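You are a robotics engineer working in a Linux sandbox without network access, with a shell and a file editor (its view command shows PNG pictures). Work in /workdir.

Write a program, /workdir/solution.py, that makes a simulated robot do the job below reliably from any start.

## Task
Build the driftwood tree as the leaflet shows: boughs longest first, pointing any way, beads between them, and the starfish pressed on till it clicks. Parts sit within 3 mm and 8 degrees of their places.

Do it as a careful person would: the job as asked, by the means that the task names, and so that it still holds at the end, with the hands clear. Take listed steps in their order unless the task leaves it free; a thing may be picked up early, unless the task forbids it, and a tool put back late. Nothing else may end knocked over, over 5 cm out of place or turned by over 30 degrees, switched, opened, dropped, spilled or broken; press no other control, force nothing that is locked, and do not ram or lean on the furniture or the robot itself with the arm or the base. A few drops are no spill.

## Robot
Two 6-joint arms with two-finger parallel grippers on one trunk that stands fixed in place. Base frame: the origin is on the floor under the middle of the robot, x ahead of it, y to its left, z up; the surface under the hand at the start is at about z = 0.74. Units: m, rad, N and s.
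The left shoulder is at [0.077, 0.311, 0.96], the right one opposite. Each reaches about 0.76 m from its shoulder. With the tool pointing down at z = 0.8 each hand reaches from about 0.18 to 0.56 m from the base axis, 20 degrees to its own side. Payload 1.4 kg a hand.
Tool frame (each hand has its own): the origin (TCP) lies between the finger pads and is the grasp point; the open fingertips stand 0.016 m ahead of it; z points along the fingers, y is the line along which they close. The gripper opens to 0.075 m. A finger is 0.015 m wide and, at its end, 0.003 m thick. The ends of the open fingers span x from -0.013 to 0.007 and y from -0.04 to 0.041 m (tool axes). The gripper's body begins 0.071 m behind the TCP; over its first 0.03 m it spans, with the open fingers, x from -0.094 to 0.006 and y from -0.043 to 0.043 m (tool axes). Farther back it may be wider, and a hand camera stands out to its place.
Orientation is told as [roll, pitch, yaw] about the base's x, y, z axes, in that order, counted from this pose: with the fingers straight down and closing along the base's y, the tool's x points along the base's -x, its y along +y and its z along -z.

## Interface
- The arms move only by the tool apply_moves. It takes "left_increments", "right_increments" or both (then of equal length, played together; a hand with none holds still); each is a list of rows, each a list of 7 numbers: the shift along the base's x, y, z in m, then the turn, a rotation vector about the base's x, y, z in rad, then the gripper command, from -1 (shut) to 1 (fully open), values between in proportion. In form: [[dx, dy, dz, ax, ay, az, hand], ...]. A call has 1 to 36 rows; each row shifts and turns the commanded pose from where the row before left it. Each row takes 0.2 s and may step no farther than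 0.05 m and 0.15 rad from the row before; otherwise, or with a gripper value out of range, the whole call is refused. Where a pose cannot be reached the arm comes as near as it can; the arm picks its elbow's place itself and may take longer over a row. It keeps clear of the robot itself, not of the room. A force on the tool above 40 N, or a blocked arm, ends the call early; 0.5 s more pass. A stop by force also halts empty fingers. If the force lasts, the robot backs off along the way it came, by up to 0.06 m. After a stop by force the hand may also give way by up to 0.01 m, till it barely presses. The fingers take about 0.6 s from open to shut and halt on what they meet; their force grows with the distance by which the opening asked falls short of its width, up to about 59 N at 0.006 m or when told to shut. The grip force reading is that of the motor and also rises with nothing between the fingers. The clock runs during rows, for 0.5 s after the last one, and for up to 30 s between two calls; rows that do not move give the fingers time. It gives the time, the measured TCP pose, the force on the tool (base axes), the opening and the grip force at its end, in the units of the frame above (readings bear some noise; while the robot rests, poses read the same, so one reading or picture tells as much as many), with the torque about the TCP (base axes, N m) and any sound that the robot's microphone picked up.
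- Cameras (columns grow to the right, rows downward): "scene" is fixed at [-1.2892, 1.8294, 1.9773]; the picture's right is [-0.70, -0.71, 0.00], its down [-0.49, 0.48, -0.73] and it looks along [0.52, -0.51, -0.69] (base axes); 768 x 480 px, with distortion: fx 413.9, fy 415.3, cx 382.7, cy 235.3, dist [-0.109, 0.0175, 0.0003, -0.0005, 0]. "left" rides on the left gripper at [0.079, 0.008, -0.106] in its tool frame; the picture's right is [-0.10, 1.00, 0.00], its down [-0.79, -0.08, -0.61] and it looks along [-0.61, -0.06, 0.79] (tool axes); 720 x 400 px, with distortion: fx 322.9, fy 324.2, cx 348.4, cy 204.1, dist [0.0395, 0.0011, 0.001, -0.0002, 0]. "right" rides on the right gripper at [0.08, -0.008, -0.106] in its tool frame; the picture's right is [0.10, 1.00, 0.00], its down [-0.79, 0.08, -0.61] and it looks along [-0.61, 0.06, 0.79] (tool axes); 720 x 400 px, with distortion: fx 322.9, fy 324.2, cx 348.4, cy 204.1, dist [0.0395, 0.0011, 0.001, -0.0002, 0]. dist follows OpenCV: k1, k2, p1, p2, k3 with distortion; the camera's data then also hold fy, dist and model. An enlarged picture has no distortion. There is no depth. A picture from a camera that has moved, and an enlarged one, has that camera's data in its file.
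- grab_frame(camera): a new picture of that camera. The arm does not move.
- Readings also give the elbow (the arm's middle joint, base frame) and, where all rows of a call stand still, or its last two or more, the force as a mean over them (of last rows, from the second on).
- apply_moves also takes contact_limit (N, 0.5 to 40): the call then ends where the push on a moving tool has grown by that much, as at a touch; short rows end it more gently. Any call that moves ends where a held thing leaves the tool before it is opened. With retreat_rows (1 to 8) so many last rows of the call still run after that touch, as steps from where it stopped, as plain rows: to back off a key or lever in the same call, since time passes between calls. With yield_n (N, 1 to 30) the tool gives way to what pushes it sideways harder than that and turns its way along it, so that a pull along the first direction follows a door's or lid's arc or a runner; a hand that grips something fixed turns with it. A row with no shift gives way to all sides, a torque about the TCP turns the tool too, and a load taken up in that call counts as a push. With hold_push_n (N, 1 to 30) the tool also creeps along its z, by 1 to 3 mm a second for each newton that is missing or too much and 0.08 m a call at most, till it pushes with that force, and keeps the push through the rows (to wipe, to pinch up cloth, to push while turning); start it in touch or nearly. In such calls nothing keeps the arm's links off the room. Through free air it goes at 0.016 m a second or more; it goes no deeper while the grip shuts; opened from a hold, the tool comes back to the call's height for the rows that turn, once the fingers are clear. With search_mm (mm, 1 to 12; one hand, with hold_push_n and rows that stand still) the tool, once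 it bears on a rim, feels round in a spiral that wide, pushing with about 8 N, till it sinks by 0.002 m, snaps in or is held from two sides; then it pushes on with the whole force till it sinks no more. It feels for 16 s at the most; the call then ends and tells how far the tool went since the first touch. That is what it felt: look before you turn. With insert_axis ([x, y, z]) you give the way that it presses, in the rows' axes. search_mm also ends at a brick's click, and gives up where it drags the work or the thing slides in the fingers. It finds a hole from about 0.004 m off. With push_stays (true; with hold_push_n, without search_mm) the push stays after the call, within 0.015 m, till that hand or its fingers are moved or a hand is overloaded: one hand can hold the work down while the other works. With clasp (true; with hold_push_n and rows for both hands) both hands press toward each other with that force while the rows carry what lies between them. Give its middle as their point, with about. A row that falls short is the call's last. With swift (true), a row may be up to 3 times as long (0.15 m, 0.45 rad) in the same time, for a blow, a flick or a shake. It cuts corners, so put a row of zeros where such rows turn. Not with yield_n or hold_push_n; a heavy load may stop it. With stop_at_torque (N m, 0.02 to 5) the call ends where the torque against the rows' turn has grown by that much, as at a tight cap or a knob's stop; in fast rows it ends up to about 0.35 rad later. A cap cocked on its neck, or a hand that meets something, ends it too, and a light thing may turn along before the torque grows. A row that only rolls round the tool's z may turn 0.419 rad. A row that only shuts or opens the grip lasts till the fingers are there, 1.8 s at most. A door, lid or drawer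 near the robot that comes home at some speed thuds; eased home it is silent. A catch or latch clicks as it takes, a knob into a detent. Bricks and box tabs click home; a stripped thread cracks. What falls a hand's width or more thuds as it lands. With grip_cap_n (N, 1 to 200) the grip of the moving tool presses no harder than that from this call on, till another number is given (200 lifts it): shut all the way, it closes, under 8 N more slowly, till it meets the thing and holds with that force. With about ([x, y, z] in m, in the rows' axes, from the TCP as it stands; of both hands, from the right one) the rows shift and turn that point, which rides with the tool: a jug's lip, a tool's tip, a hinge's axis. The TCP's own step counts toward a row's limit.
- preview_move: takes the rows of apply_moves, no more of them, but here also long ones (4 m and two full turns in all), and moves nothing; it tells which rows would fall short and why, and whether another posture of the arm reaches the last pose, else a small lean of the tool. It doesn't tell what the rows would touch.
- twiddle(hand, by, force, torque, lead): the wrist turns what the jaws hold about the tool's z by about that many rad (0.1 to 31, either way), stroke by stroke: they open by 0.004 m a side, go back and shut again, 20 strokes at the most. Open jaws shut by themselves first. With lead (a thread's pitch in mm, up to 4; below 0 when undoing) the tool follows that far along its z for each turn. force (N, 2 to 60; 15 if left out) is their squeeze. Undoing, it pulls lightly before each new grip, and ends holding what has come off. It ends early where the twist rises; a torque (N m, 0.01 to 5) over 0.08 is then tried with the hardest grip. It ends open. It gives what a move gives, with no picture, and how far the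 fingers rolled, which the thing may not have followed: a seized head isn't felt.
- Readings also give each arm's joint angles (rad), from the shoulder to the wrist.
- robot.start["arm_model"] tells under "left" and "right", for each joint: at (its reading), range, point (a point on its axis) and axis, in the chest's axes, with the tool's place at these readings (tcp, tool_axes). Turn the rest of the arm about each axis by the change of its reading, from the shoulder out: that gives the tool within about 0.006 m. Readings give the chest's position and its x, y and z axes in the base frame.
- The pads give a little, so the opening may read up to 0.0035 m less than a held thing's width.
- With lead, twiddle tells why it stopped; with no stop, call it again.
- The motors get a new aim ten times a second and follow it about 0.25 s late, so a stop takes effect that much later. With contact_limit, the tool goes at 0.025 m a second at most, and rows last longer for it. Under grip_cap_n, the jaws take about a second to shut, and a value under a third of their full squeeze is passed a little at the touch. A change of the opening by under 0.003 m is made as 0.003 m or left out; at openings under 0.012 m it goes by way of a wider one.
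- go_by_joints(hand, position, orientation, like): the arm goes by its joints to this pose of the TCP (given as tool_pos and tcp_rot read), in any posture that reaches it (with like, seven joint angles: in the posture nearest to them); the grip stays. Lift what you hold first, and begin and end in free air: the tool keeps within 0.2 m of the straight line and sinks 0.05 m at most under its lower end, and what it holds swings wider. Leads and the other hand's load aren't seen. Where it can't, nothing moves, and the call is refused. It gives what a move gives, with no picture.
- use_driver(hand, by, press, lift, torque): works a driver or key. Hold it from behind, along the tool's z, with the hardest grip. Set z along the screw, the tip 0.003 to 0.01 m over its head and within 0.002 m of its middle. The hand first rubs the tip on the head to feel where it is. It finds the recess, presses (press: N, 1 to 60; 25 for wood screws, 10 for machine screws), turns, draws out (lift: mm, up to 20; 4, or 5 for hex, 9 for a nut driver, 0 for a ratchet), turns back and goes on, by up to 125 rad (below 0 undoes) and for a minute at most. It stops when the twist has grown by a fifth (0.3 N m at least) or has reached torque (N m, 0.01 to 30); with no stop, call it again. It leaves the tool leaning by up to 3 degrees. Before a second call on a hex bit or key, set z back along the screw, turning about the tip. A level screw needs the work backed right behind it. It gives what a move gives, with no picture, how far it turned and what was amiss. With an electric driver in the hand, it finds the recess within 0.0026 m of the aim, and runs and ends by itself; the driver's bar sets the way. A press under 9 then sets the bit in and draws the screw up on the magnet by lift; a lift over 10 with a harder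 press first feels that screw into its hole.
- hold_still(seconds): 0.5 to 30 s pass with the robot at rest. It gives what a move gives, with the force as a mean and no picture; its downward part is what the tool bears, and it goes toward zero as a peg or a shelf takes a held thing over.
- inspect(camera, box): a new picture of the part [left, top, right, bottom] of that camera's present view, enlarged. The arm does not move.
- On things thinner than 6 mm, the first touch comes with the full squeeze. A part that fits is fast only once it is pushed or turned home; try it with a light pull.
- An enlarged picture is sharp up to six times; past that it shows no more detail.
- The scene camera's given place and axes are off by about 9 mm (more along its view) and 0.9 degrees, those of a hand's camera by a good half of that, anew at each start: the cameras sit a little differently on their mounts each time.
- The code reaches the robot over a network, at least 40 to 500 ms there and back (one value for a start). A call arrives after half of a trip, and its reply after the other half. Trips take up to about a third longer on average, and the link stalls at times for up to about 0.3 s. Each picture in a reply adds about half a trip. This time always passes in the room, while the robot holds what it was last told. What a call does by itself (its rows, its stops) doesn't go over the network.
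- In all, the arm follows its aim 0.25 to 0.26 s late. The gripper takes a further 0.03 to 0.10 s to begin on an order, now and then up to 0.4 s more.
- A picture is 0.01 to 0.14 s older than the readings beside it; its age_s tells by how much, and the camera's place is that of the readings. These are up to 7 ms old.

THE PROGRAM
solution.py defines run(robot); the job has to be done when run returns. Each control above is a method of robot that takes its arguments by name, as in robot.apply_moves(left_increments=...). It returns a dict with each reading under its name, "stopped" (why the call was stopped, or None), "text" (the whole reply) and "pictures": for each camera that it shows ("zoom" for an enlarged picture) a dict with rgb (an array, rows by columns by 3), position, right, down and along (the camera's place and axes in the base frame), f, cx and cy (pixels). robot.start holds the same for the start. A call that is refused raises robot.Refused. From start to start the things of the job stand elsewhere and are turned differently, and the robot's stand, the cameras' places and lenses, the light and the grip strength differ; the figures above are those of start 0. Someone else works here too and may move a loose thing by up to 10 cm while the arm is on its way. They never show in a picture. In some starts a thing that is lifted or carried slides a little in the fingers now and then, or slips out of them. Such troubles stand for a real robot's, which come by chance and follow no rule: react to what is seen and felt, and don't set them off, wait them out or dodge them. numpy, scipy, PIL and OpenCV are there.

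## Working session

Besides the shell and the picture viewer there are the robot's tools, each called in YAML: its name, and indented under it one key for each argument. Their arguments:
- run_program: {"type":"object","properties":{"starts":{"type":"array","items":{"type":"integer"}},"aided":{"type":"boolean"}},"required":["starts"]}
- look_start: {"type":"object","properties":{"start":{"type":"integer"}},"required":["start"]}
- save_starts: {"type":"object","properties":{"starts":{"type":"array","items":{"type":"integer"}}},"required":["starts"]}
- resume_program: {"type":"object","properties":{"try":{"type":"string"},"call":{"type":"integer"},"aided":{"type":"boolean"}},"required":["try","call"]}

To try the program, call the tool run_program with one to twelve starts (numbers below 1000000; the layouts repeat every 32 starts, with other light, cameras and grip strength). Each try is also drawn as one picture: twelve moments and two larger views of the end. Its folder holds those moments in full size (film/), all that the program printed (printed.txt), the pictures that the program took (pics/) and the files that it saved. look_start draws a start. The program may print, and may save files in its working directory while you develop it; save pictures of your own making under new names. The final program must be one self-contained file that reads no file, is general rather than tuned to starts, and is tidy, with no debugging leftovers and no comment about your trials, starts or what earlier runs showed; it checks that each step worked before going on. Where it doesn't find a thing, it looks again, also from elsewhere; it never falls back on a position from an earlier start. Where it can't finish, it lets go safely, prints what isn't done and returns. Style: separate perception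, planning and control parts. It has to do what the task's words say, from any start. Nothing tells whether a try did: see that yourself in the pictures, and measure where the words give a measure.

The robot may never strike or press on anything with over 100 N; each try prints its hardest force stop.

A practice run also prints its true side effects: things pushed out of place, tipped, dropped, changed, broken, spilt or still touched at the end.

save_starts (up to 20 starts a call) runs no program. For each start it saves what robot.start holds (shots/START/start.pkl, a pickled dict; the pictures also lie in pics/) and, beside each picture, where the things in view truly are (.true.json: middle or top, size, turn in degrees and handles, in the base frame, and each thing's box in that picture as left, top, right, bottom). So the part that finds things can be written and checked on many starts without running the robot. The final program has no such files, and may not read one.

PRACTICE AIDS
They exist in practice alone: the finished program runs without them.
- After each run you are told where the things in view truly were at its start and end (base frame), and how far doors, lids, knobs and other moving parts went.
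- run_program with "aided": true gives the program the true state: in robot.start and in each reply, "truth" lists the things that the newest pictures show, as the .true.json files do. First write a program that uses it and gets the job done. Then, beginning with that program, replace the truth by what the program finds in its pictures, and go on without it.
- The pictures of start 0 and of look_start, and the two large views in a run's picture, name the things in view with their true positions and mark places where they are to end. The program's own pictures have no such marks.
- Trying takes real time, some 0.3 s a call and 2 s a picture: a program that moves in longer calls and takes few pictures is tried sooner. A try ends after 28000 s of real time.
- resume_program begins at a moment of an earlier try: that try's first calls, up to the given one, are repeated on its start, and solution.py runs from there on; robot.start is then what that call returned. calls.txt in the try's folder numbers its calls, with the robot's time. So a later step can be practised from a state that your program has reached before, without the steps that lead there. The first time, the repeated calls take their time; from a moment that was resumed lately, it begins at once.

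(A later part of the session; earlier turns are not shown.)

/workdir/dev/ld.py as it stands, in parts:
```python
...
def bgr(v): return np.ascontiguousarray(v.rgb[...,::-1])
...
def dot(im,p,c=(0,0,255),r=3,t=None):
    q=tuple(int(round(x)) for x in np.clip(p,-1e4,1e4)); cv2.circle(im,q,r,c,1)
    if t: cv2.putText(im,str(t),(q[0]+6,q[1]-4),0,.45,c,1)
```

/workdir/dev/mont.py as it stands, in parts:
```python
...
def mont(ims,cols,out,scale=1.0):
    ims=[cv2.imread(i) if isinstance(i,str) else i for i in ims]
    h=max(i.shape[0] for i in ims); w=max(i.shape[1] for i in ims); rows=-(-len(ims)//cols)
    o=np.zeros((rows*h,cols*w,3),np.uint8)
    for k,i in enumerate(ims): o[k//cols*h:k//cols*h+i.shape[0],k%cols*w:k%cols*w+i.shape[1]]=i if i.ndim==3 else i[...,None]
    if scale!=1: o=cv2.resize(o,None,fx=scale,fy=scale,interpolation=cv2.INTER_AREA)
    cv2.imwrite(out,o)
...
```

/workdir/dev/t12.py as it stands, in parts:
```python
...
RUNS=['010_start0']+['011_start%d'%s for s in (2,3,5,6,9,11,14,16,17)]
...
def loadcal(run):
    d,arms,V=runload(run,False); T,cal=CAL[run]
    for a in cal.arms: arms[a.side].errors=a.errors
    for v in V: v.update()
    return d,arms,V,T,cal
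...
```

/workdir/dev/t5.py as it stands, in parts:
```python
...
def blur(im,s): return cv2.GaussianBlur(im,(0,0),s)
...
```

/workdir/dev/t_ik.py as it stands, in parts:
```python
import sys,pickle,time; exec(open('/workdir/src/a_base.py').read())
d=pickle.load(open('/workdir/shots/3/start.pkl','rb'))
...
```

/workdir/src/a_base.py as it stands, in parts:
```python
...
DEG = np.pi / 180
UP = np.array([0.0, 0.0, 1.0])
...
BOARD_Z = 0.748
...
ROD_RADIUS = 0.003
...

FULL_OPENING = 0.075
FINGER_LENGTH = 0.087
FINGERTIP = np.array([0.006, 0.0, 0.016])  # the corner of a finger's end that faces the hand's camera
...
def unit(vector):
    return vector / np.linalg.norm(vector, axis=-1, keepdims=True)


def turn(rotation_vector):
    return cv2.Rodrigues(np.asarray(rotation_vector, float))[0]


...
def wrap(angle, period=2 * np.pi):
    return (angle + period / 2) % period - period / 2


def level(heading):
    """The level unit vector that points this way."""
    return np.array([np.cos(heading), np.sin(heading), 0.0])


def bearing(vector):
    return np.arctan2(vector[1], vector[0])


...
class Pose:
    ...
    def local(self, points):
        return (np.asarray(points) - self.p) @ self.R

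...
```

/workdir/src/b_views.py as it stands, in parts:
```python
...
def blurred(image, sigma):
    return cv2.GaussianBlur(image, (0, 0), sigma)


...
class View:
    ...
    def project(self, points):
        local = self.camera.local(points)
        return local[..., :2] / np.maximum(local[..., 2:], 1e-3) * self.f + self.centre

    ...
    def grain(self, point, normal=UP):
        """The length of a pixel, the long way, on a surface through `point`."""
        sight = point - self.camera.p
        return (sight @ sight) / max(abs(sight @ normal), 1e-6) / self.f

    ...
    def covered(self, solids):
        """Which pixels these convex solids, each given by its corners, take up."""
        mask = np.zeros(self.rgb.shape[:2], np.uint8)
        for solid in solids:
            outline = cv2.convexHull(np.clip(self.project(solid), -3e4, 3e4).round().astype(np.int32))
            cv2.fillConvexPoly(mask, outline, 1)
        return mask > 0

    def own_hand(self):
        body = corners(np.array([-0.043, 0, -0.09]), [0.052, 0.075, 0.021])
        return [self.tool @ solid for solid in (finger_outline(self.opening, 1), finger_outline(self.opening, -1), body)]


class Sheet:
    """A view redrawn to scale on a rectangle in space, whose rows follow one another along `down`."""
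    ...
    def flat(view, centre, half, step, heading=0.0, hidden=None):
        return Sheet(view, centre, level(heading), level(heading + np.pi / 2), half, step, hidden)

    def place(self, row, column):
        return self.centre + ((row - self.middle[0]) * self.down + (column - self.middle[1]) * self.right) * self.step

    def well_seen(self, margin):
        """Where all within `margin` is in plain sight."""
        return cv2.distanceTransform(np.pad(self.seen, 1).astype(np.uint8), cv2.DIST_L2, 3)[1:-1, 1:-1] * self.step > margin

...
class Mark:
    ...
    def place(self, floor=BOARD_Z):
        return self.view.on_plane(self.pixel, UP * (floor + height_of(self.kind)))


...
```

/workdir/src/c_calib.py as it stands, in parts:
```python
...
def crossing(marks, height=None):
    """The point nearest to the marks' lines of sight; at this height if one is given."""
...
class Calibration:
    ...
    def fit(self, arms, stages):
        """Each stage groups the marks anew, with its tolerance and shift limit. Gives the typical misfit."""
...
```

View /workdir/pics/a.png

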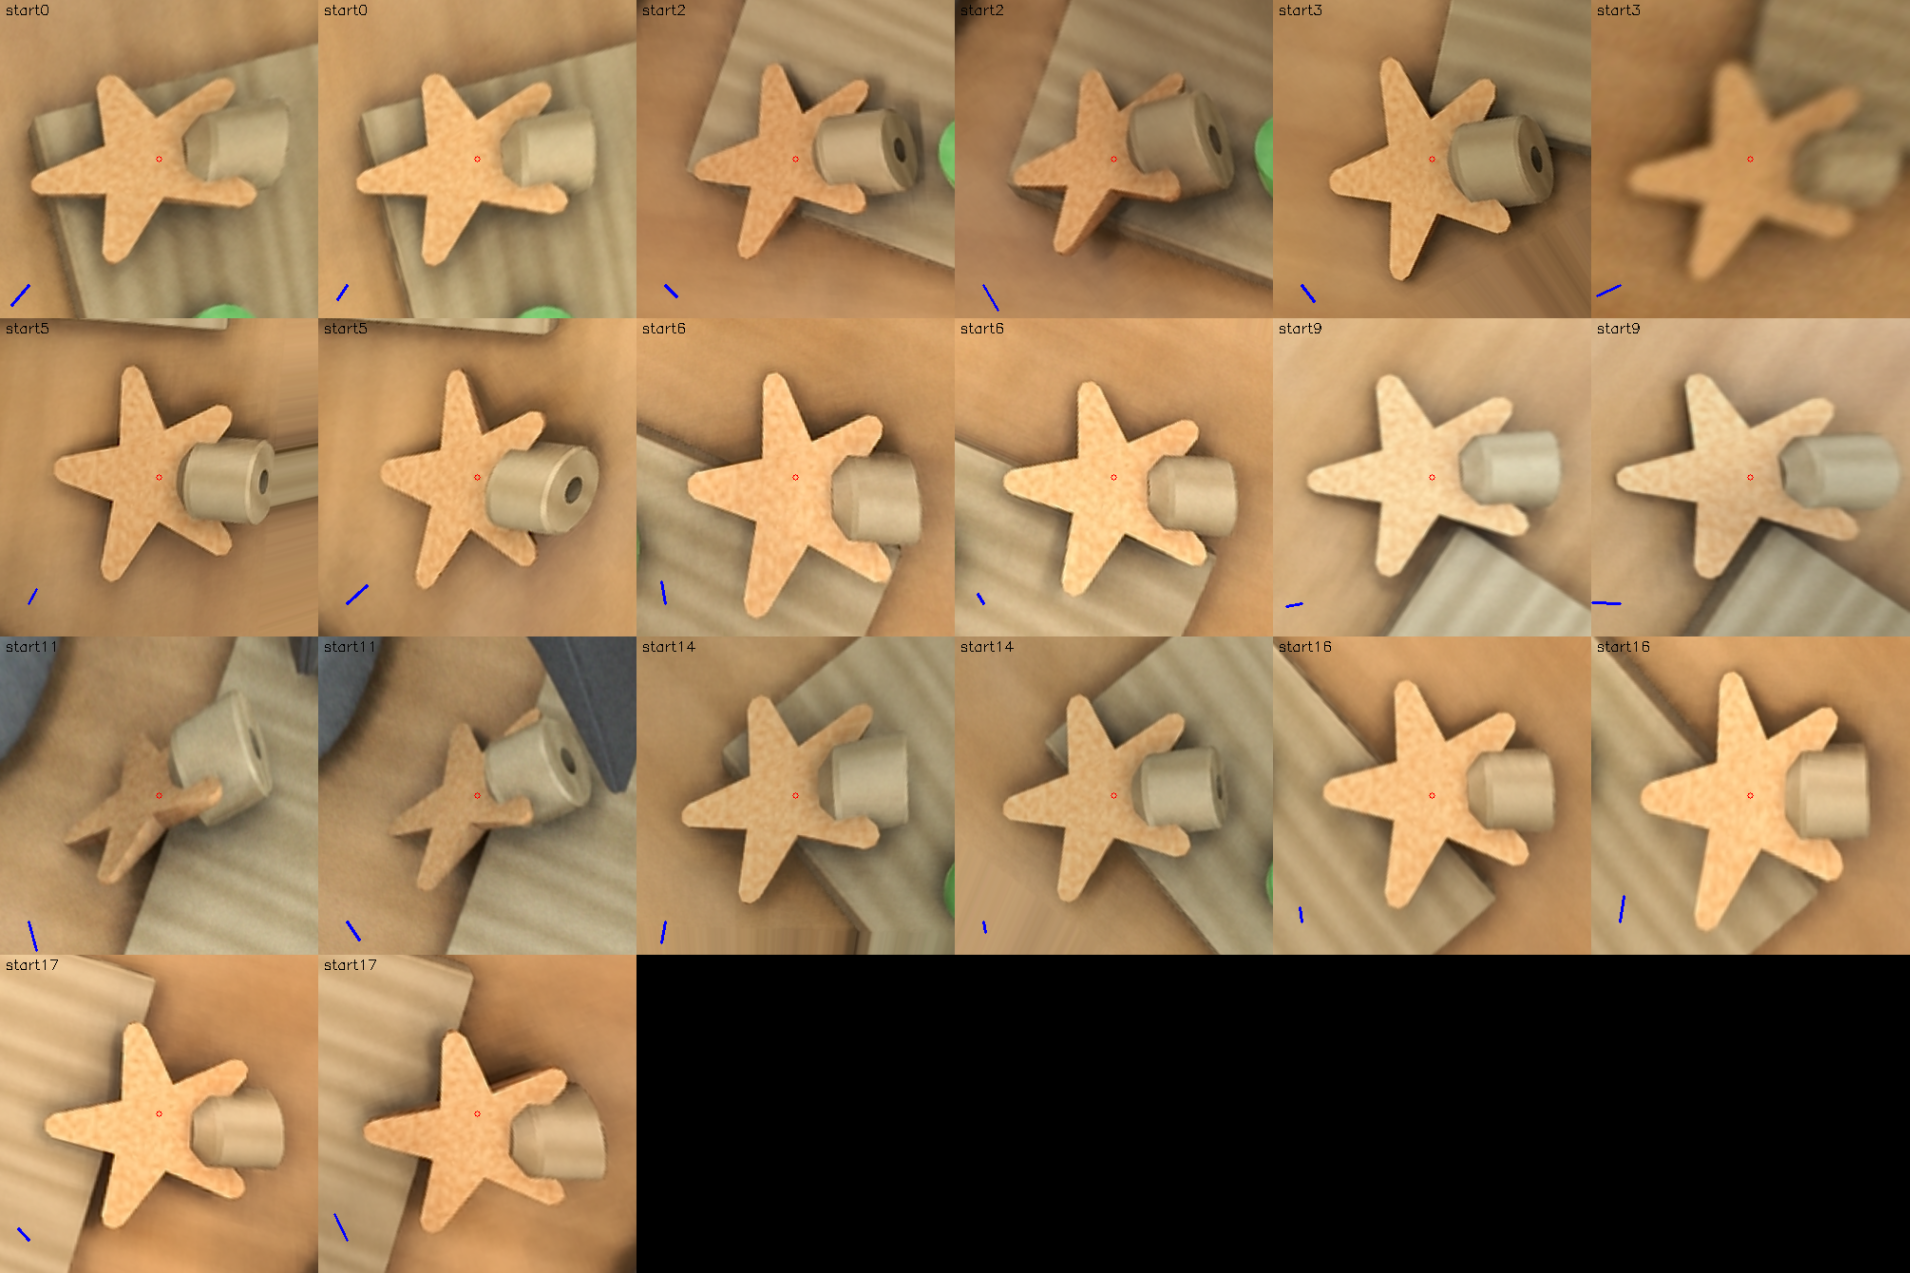

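```bash
cd /workdir && python3 - <<'E'
s=open('src/a_base.py').read()
s=s.replace('''
FULL_OPENING''','''
# The starfish's frame: its origin is the star's middle, z points away from the socket, x stands on the star's faces.
STAR_RADIUS = 0.034
STAR_NOTCH = 0.013
STAR_TIP_WIDTH = 0.006
STAR_THICKNESS = 0.007
SOCKET_RADIUS = 0.0118
SOCKET_MOUTH = -0.037
SOCKET_SHOULDER = -0.018

FULL_OPENING''',1)
open('src/a_base.py','w').write(s)
E
cat > src/b_wstar.py <<'E'


def star_outline(count):
    """Points along the star's ten edges and on its tips, in the plane (y, z), with their outward normals."""
    points, normals = [], []
    for angle in np.arange(5) * 72 * DEG:
        out, across = np.array([np.sin(angle), np.cos(angle)]), np.array([np.cos(angle), -np.sin(angle)])
        for sense in (1, -1):
            notch = STAR_NOTCH * (out * np.cos(36 * DEG) + sense * across * np.sin(36 * DEG))
            end = out * (STAR_RADIUS - 0.003) + sense * across * STAR_TIP_WIDTH / 2
            along = unit(end - notch)
            points += [notch + (end - notch) * share for share in (np.arange(count) + 0.7) / count]
            normals += [sense * np.array([along[1], -along[0]])] * count
        points.append(out * STAR_RADIUS)
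        normals.append(out)
    return np.array(points), np.array(normals)


def star_hints(view, centre, half):
    """Places and turns at which the edges in this view run like those of a lying star, the likeliest first."""
    sheet = Sheet.flat(view, np.array([*centre[:2], BOARD_Z + 0.006]), half, 0.001)
    tones = blurred(sheet.tones, 1.0)
    doubled = sum((along + 1j * across) ** 2 for along, across in map(np.gradient, (tones.mean(2), tones[..., 0] - tones[..., 2])))
    doubled = (doubled / (abs(doubled) + 0.012 ** 2) * sheet.well_seen(0.003))
    facing = [cv2.dilate(blurred((doubled * np.exp(-2j * angle)).real.clip(0).astype(np.float32) ** 3, 1.0), np.ones((4, 4)))[::2, ::2]
              for angle in np.arange(20) * 9 * DEG]
    points, normals = (values[:, 0] + 1j * values[:, 1] for values in star_outline(3))
    scores = []
    for spin in np.exp(1j * np.arange(8) * 9 * DEG):
        scores.append(np.mean([np.roll(facing[round(np.angle(normal) / (9 * DEG)) % 20], (-round(point.real / 0.002), -round(point.imag / 0.002)), (0, 1))
                               for point, normal in zip(points * spin, normals * spin)], 0))
    best = blurred(np.max(scores, 0), 0.7)
    best -= 0.6 * cv2.blur(np.mean(facing, 0), (30, 30))
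    found = np.argwhere((best == ndimage.maximum_filter(best, 21)) & (best > 0.2))
    hints = [(best[i, j], sheet.place(2 * i, 2 * j), np.pi / 2 + 9 * DEG * np.argmax([score[i, j] for score in scores])) for i, j in found]
    return sorted(hints, key=lambda hint: -hint[0])


def lying_star(place, heading, dip=8 * DEG):
    """The pose of a star that lies with its top pointing along `heading`."""
    top = level(heading) * np.cos(dip) - UP * np.sin(dip)
    across = level(heading - np.pi / 2)
    return Pose(place, np.column_stack([np.cross(across, top), across, top]))


class StarFit:
    """Judges poses of the starfish by how well its edges fall on edges in some views."""

    def __init__(self, views, hidden=lambda view: view.own_hand()):
        self.views = views
        self.images = [np.dstack([blurred(view.tones(), 0.6), ~view.covered(hidden(view))]).astype(np.float32) for view in views]
        points, normals = star_outline(5)
        bare = (abs(points[:, 0]) > SOCKET_RADIUS + 0.002) | (points[:, 1] > -0.008)
        self.points, self.normals = np.insert(points[bare], 0, 0, 1), np.insert(normals[bare], 0, 0, 1)

    def _edges(self, eye):
        """The edges seen from `eye`, all in the star's frame: points, the normals across them, and weights."""
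        face = np.array([np.sign(eye[0]) * STAR_THICKNESS / 2, 0, 0])
        wall = self.normals @ unit(eye) > 0.15
        toward = unit(eye * [1, 1, 0])
        aside = np.cross(UP, toward)
        flanks = [(sense * aside * SOCKET_RADIUS + UP * z, sense * aside) for sense in (1, -1)
                  for z in np.linspace(SOCKET_MOUTH + 0.002, SOCKET_SHOULDER - 0.006, 5)]
        ring = [toward * np.cos(angle) + aside * np.sin(angle) for angle in np.arange(-5, 6) * 15 * DEG]
        if eye[2] < SOCKET_MOUTH - 0.1 * np.linalg.norm(eye):
            mouth = [(-ray * (SOCKET_RADIUS - 0.0007) + UP * SOCKET_MOUTH, -ray - UP) for ray in ring]
            mouth += [(sense * ray * ROD_RADIUS + UP * SOCKET_MOUTH, ray) for ray in ring[1::2] for sense in (1, -1)]
        else:
            mouth = [(ray * (SOCKET_RADIUS - 0.0007) + UP * SOCKET_MOUTH, ray - UP) for ray in ring]
        socket = np.array(flanks + mouth)
        points = np.vstack([self.points + face, (self.points - face)[wall], socket[:, 0]])
        normals = np.vstack([self.normals, self.normals[wall], unit(socket[:, 1])])
        return points, normals, np.r_[np.where(wall, 0.6, 1), np.full(wall.sum(), 0.6), np.ones(len(socket))]

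    def scores(self, pose, changes, spread):
        """For each change (a shift, then a turn) of `pose`: the share of the edges that show within `spread`."""
        axes = Rotation.from_rotvec(changes[:, 3:]).as_matrix() @ pose.R
        total, weight = 0.0, 0.0
        for view, image in zip(self.views, self.images):
            points, normals, weights = self._edges(pose.local(view.camera.p))
            sides = np.vstack([points - normals * spread, points + normals * spread])
            pixels = view.project(sides @ axes.transpose(0, 2, 1) + (pose.p + changes[:, None, :3])).astype(np.float32)
            inner, outer = np.split(cv2.remap(image, pixels, None, cv2.INTER_LINEAR), 2, axis=1)
            step, seen = (inner - outer)[..., :3], np.minimum(inner[..., 3], outer[..., 3]) > 0.99
            contrast = np.hypot(step.mean(2), step[..., 0] - step[..., 2])
            total = total + np.where(seen, contrast / (contrast + 0.12), 0.3) @ weights
            weight += weights.sum()
        return total / weight

    def refine(self, pose, shift, angle, spreads):
        """The best pose about `shift` and `angle` from this one, by ever closer random trials, and its score."""
        random, covariance = np.random.default_rng(0), np.diag(np.repeat([shift, angle], 3) ** 2)
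        for spread in spreads:
            changes = random.multivariate_normal(np.zeros(6), covariance, 250)
            best = changes[np.argsort(-self.scores(pose, changes, spread))[:25]]
            mean = best.mean(0)
            pose, covariance = Pose(pose.p + mean[:3], turn(mean[3:]) @ pose.R), 0.3 * covariance + 0.7 * best.T @ best / len(best)
        return pose, self.scores(pose, np.zeros((1, 6)), 0.0008)[0]

    def settle(self, pose):
        return self.refine(pose, 0.002, 5 * DEG, np.geomspace(0.0015, 0.0005, 14))

    def from_hint(self, place, heading):
        """Tries the socket in each of the five notches."""
        first = [self.refine(lying_star(place, heading + k * 72 * DEG), 0.003, 10 * DEG, np.geomspace(0.0025, 0.001, 10))
                 for k in range(5)]
        pose = max(first, key=lambda fit: fit[1])[0]
        turned = [Pose(pose.p, pose.R @ turn([k * 72 * DEG, 0, 0])) for k in range(5)]
        return max(map(self.settle, turned), key=lambda fit: fit[1])
E
cat > dev/t15.py <<'E'
__name__='x'; exec(open('/workdir/dev/t12.py').read())
import time
ims=[]; FIT={}
for run in RUNS:
    d,arms,V,T,cal=loadcal(run); t=[t for t in T if 'star' in t['name']][0]
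    b=min([t for t in T if 'bead' in t['name']],key=lambda b:np.linalg.norm(np.array(b['centre'])-t['centre'])); P=np.array([crossing(g,.76) for g in cal.groups if g[0].kind==b['name'].split()[0]])
    off=P[np.linalg.norm(P-b['centre'],axis=1).argmin()]-b['centre']; p=np.array(t['centre'])+off*[1,1,0]
    t0=time.time(); H=[(h,v) for v in V if v.f<1000 for h in star_hints(v,np.array([.46,.05]),(.26,.6))[:3]]
    good=[h[0] for h,v in H if np.linalg.norm((h[1]-p)[:2])<.02]; bad=[h[0] for h,v in H if np.linalg.norm((h[1]-p)[:2])>=.02]
    h=max([h for h,v in H if np.linalg.norm((h[1]-p)[:2])<.02],key=lambda h:h[0]); t1=time.time()
    W=sorted([v for v in V if v.side=='right' and v.f<1000 and Sheet.flat(v,p,(.04,.04),.005).seen.mean()>.9],key=lambda v:v.grain(p))[:3]
    F=StarFit(W); pose,sc=F.from_hint(h[1],h[2]); FIT[run]=(pose,[v.n for v in W])
    print(run[4:],np.sort(good)[::-1][:4].round(2),np.sort(bad)[::-1][:3].round(2),'sc %.2f'%sc,'tilt %.0f/%d roll %.0f yaw %.0f/%.0f'%(np.arccos(pose.R[2,2])/DEG,t['tilt'],np.arcsin(pose.R[2,1])/DEG,wrap(bearing(pose.R[:,2])+np.pi/2)/DEG,t['yaw']),((pose@np.array([0,0,-.0015])-p)*1e3).round(1),'%.1f %.1f s'%(t1-t0,time.time()-t1))
    for v in W[:2]:
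        c=v.project(pose.p); k=.05*v.f/np.linalg.norm(pose.p-v.camera.p); M=np.array([[150/k,0,150-c[0]*150/k],[0,150/k,150-c[1]*150/k]]); im=cv2.warpAffine(bgr(v),M,(300,300),flags=cv2.INTER_CUBIC)
        for q in v.project(pose@F._edges(pose.local(v.camera.p))[0]): dot(im,M@np.r_[q,1],(255,0,0),1)
        ims.append(im)
mont(ims,6,'/workdir/pics/a.png',1); pickle.dump(FIT,open('/workdir/dev/starfit.pkl','wb'))
E
python3 dev/t15.py
```

```text
start0 [0.5  0.47 0.46 0.46] [0.31 0.31 0.31] sc 0.55 tilt 109/105 roll -0 yaw -98/-100 [-1.8  0.1 -0.9] 8.9 1.2 s
start2 [0.43 0.41 0.4  0.4 ] [0.37 0.32 0.31] sc 0.55 tilt 104/104 roll -8 yaw -172/-172 [0.6 0.1 1. ] 9.1 1.3 s
start3 [0.46 0.45 0.44 0.44] [0.32 0.3  0.3 ] sc 0.65 tilt 103/104 roll 9 yaw -165/-165 [-3.2 -1.   1.6] 9.3 1.2 s
start5 [0.46 0.41 0.4  0.4 ] [0.32 0.32 0.31] sc 0.62 tilt 103/104 roll -14 yaw 99/98 [ 0.6 -1.1  3.5] 9.9 1.0 s
start6 [0.54 0.45 0.43 0.43] [0.33 0.32 0.31] sc 0.65 tilt 90/91 roll -23 yaw 18/22 [3.  1.  4.4] 8.6 1.1 s
start9 [0.51 0.5  0.49 0.48] [0.31 0.3  0.3 ] sc 0.61 tilt 105/104 roll -1 yaw -50/-52 [-1.7 -0.4  0.2] 9.2 1.3 s
start11 [0.45 0.43 0.43 0.39] [0.3  0.3  0.29] sc 0.42 tilt 70/114 roll 16 yaw -145/-161 [-0.3  6.8  8.3] 7.8 1.0 s
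start14 [0.53 0.48 0.47 0.47] [0.31 0.3  0.3 ] sc 0.55 tilt 108/108 roll 4 yaw -136/-135 [-1.1  0.4  2.2] 7.7 1.2 s
start16 [0.49 0.41 0.4  0.39] [0.32 0.31 0.31] sc 0.64 tilt 89/89 roll -34 yaw 50/50 [-1.2 -0.2  2.7] 9.5 1.1 s
start17 [0.55 0.55 0.54 0.54] [0.31 0.31 0.3 ] sc 0.57 tilt 85/90 roll -1 yaw 11/15 [ 2.2 -1.1  5.2] 8.1 1.1 sTraceback (most recent call last):
  File "/workdir/dev/t15.py", line 18, in <module>
    mont(ims,6,'/workdir/pics/a.png',1); pickle.dump(FIT,open('/workdir/dev/starfit.pkl','wb'))
                                         ~~~~~~~~~~~^^^^^^^^^^^^^^^^^^^^^^^^^^^^^^^^^^^^^^^^^^^
_pickle.PicklingError: Can't pickle <class 'x.Pose'>: import of module 'x' failed
```

View /workdir/pics/a.png

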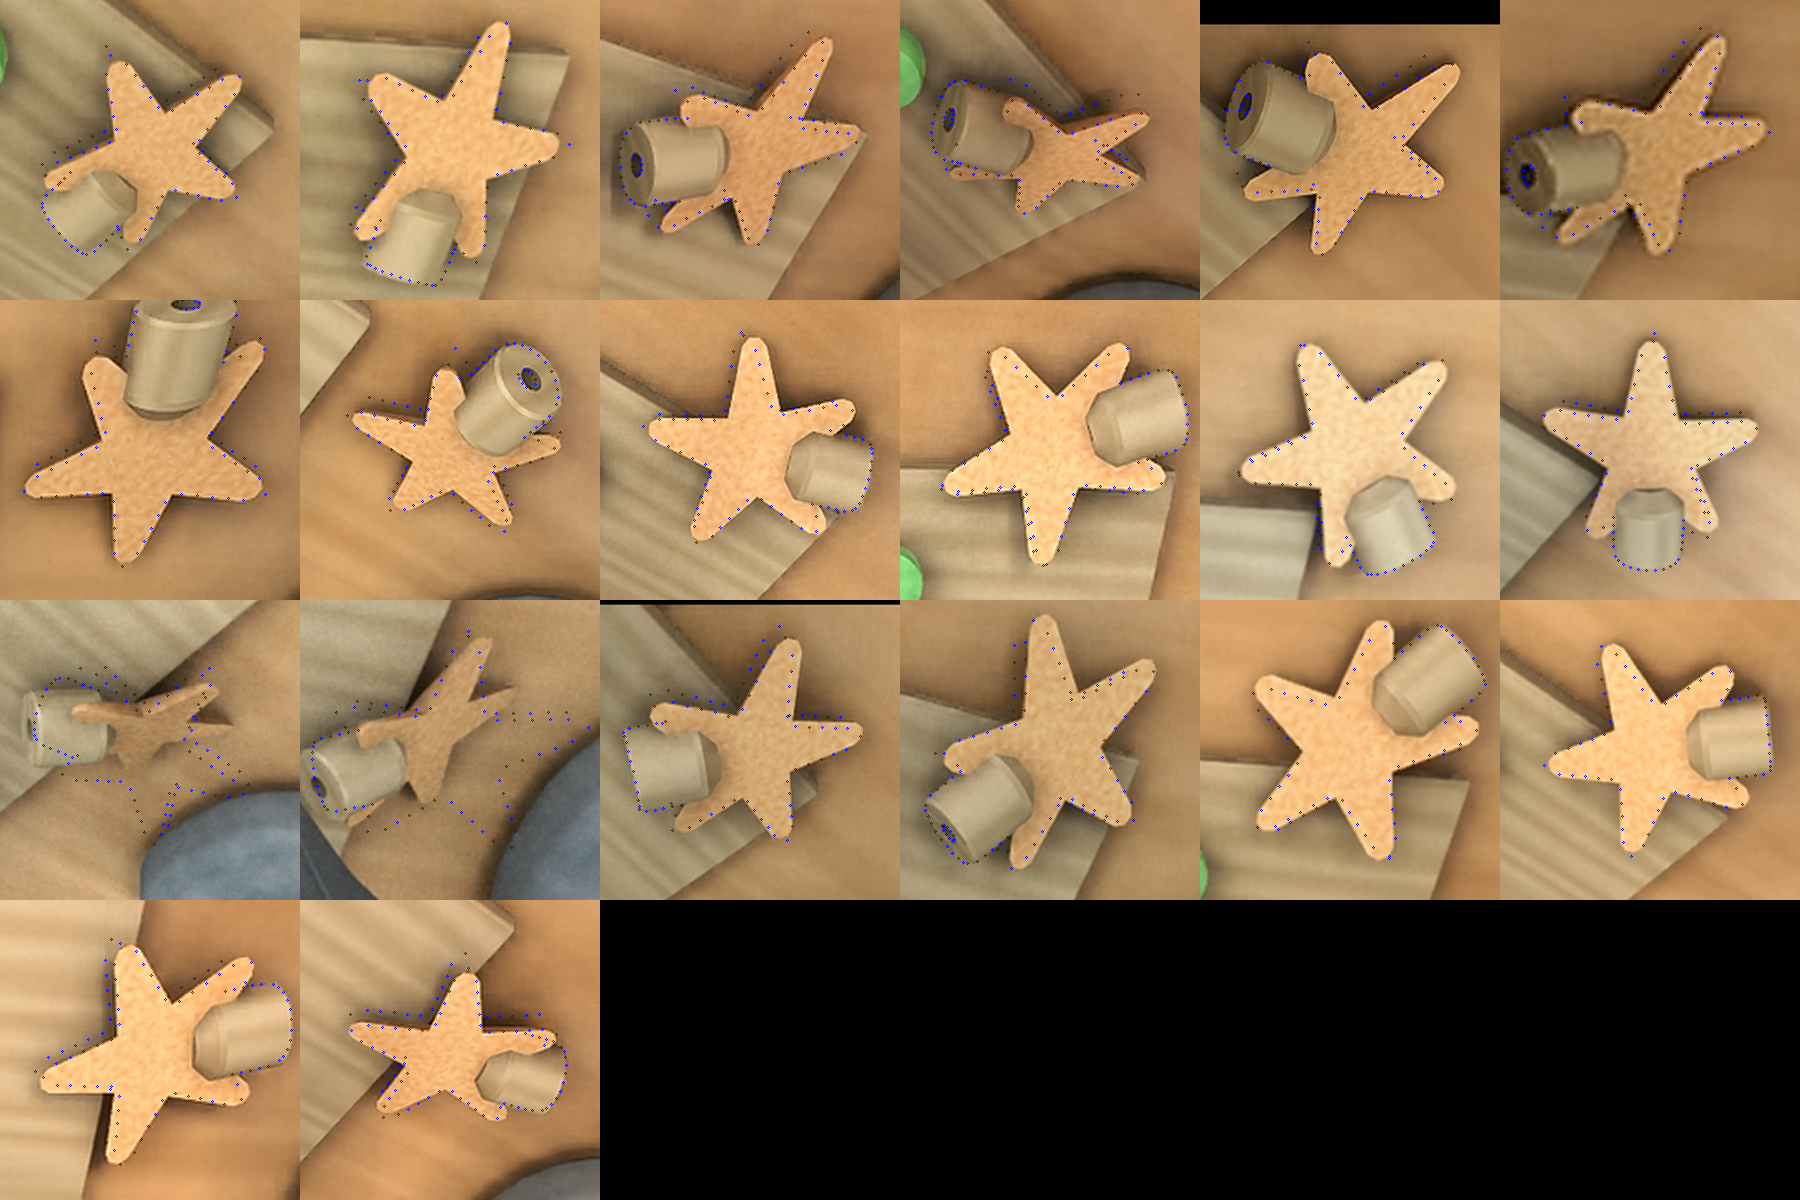

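```bash
cd /workdir && ls && ls src dev runs && wc -l src/*.py
```

```text
__pycache__
dev
pics
runs
shots
solution.py
src
start0
dev:
D.pkl
build.sh
cal1.pkl
cal1.py
cal2.py
cals.pkl
e1.py
e2.py
e3.py
e4.py
e5.py
gtcal.pkl
gtcal.py
h.py
kin.py
ld.py
log.py
mont.py
pnp0.py
rows.pkl
starfit.pkl
t1.py
t10.py
t11.py
t12.py
t13.py
t14.py
t15.py
t2.py
t3.py
t4.py
t5.py
t6.py
t7.py
t8.py
t9.py
t_ik.py

runs:
002_start1
003_start0
004_start0
005_start0
006_start0
006_start2
006_start6
007_start0
008_start0
009_start0
009_start11
009_start14
009_start16
009_start17
009_start19
009_start2
009_start3
009_start4
009_start5
009_start6
009_start9
010_start0
011_start11
011_start14
011_start16
011_start17
011_start2
011_start3
011_start5
011_start6
011_start9

src:
a_base.py
b_views.py
b_wstar.py
c_calib.py
e_plan.py
g_control.py
  237 src/a_base.py
  313 src/b_views.py
  109 src/b_wstar.py
  101 src/c_calib.py
  125 src/e_plan.py
   76 src/g_control.py
  961 total
```

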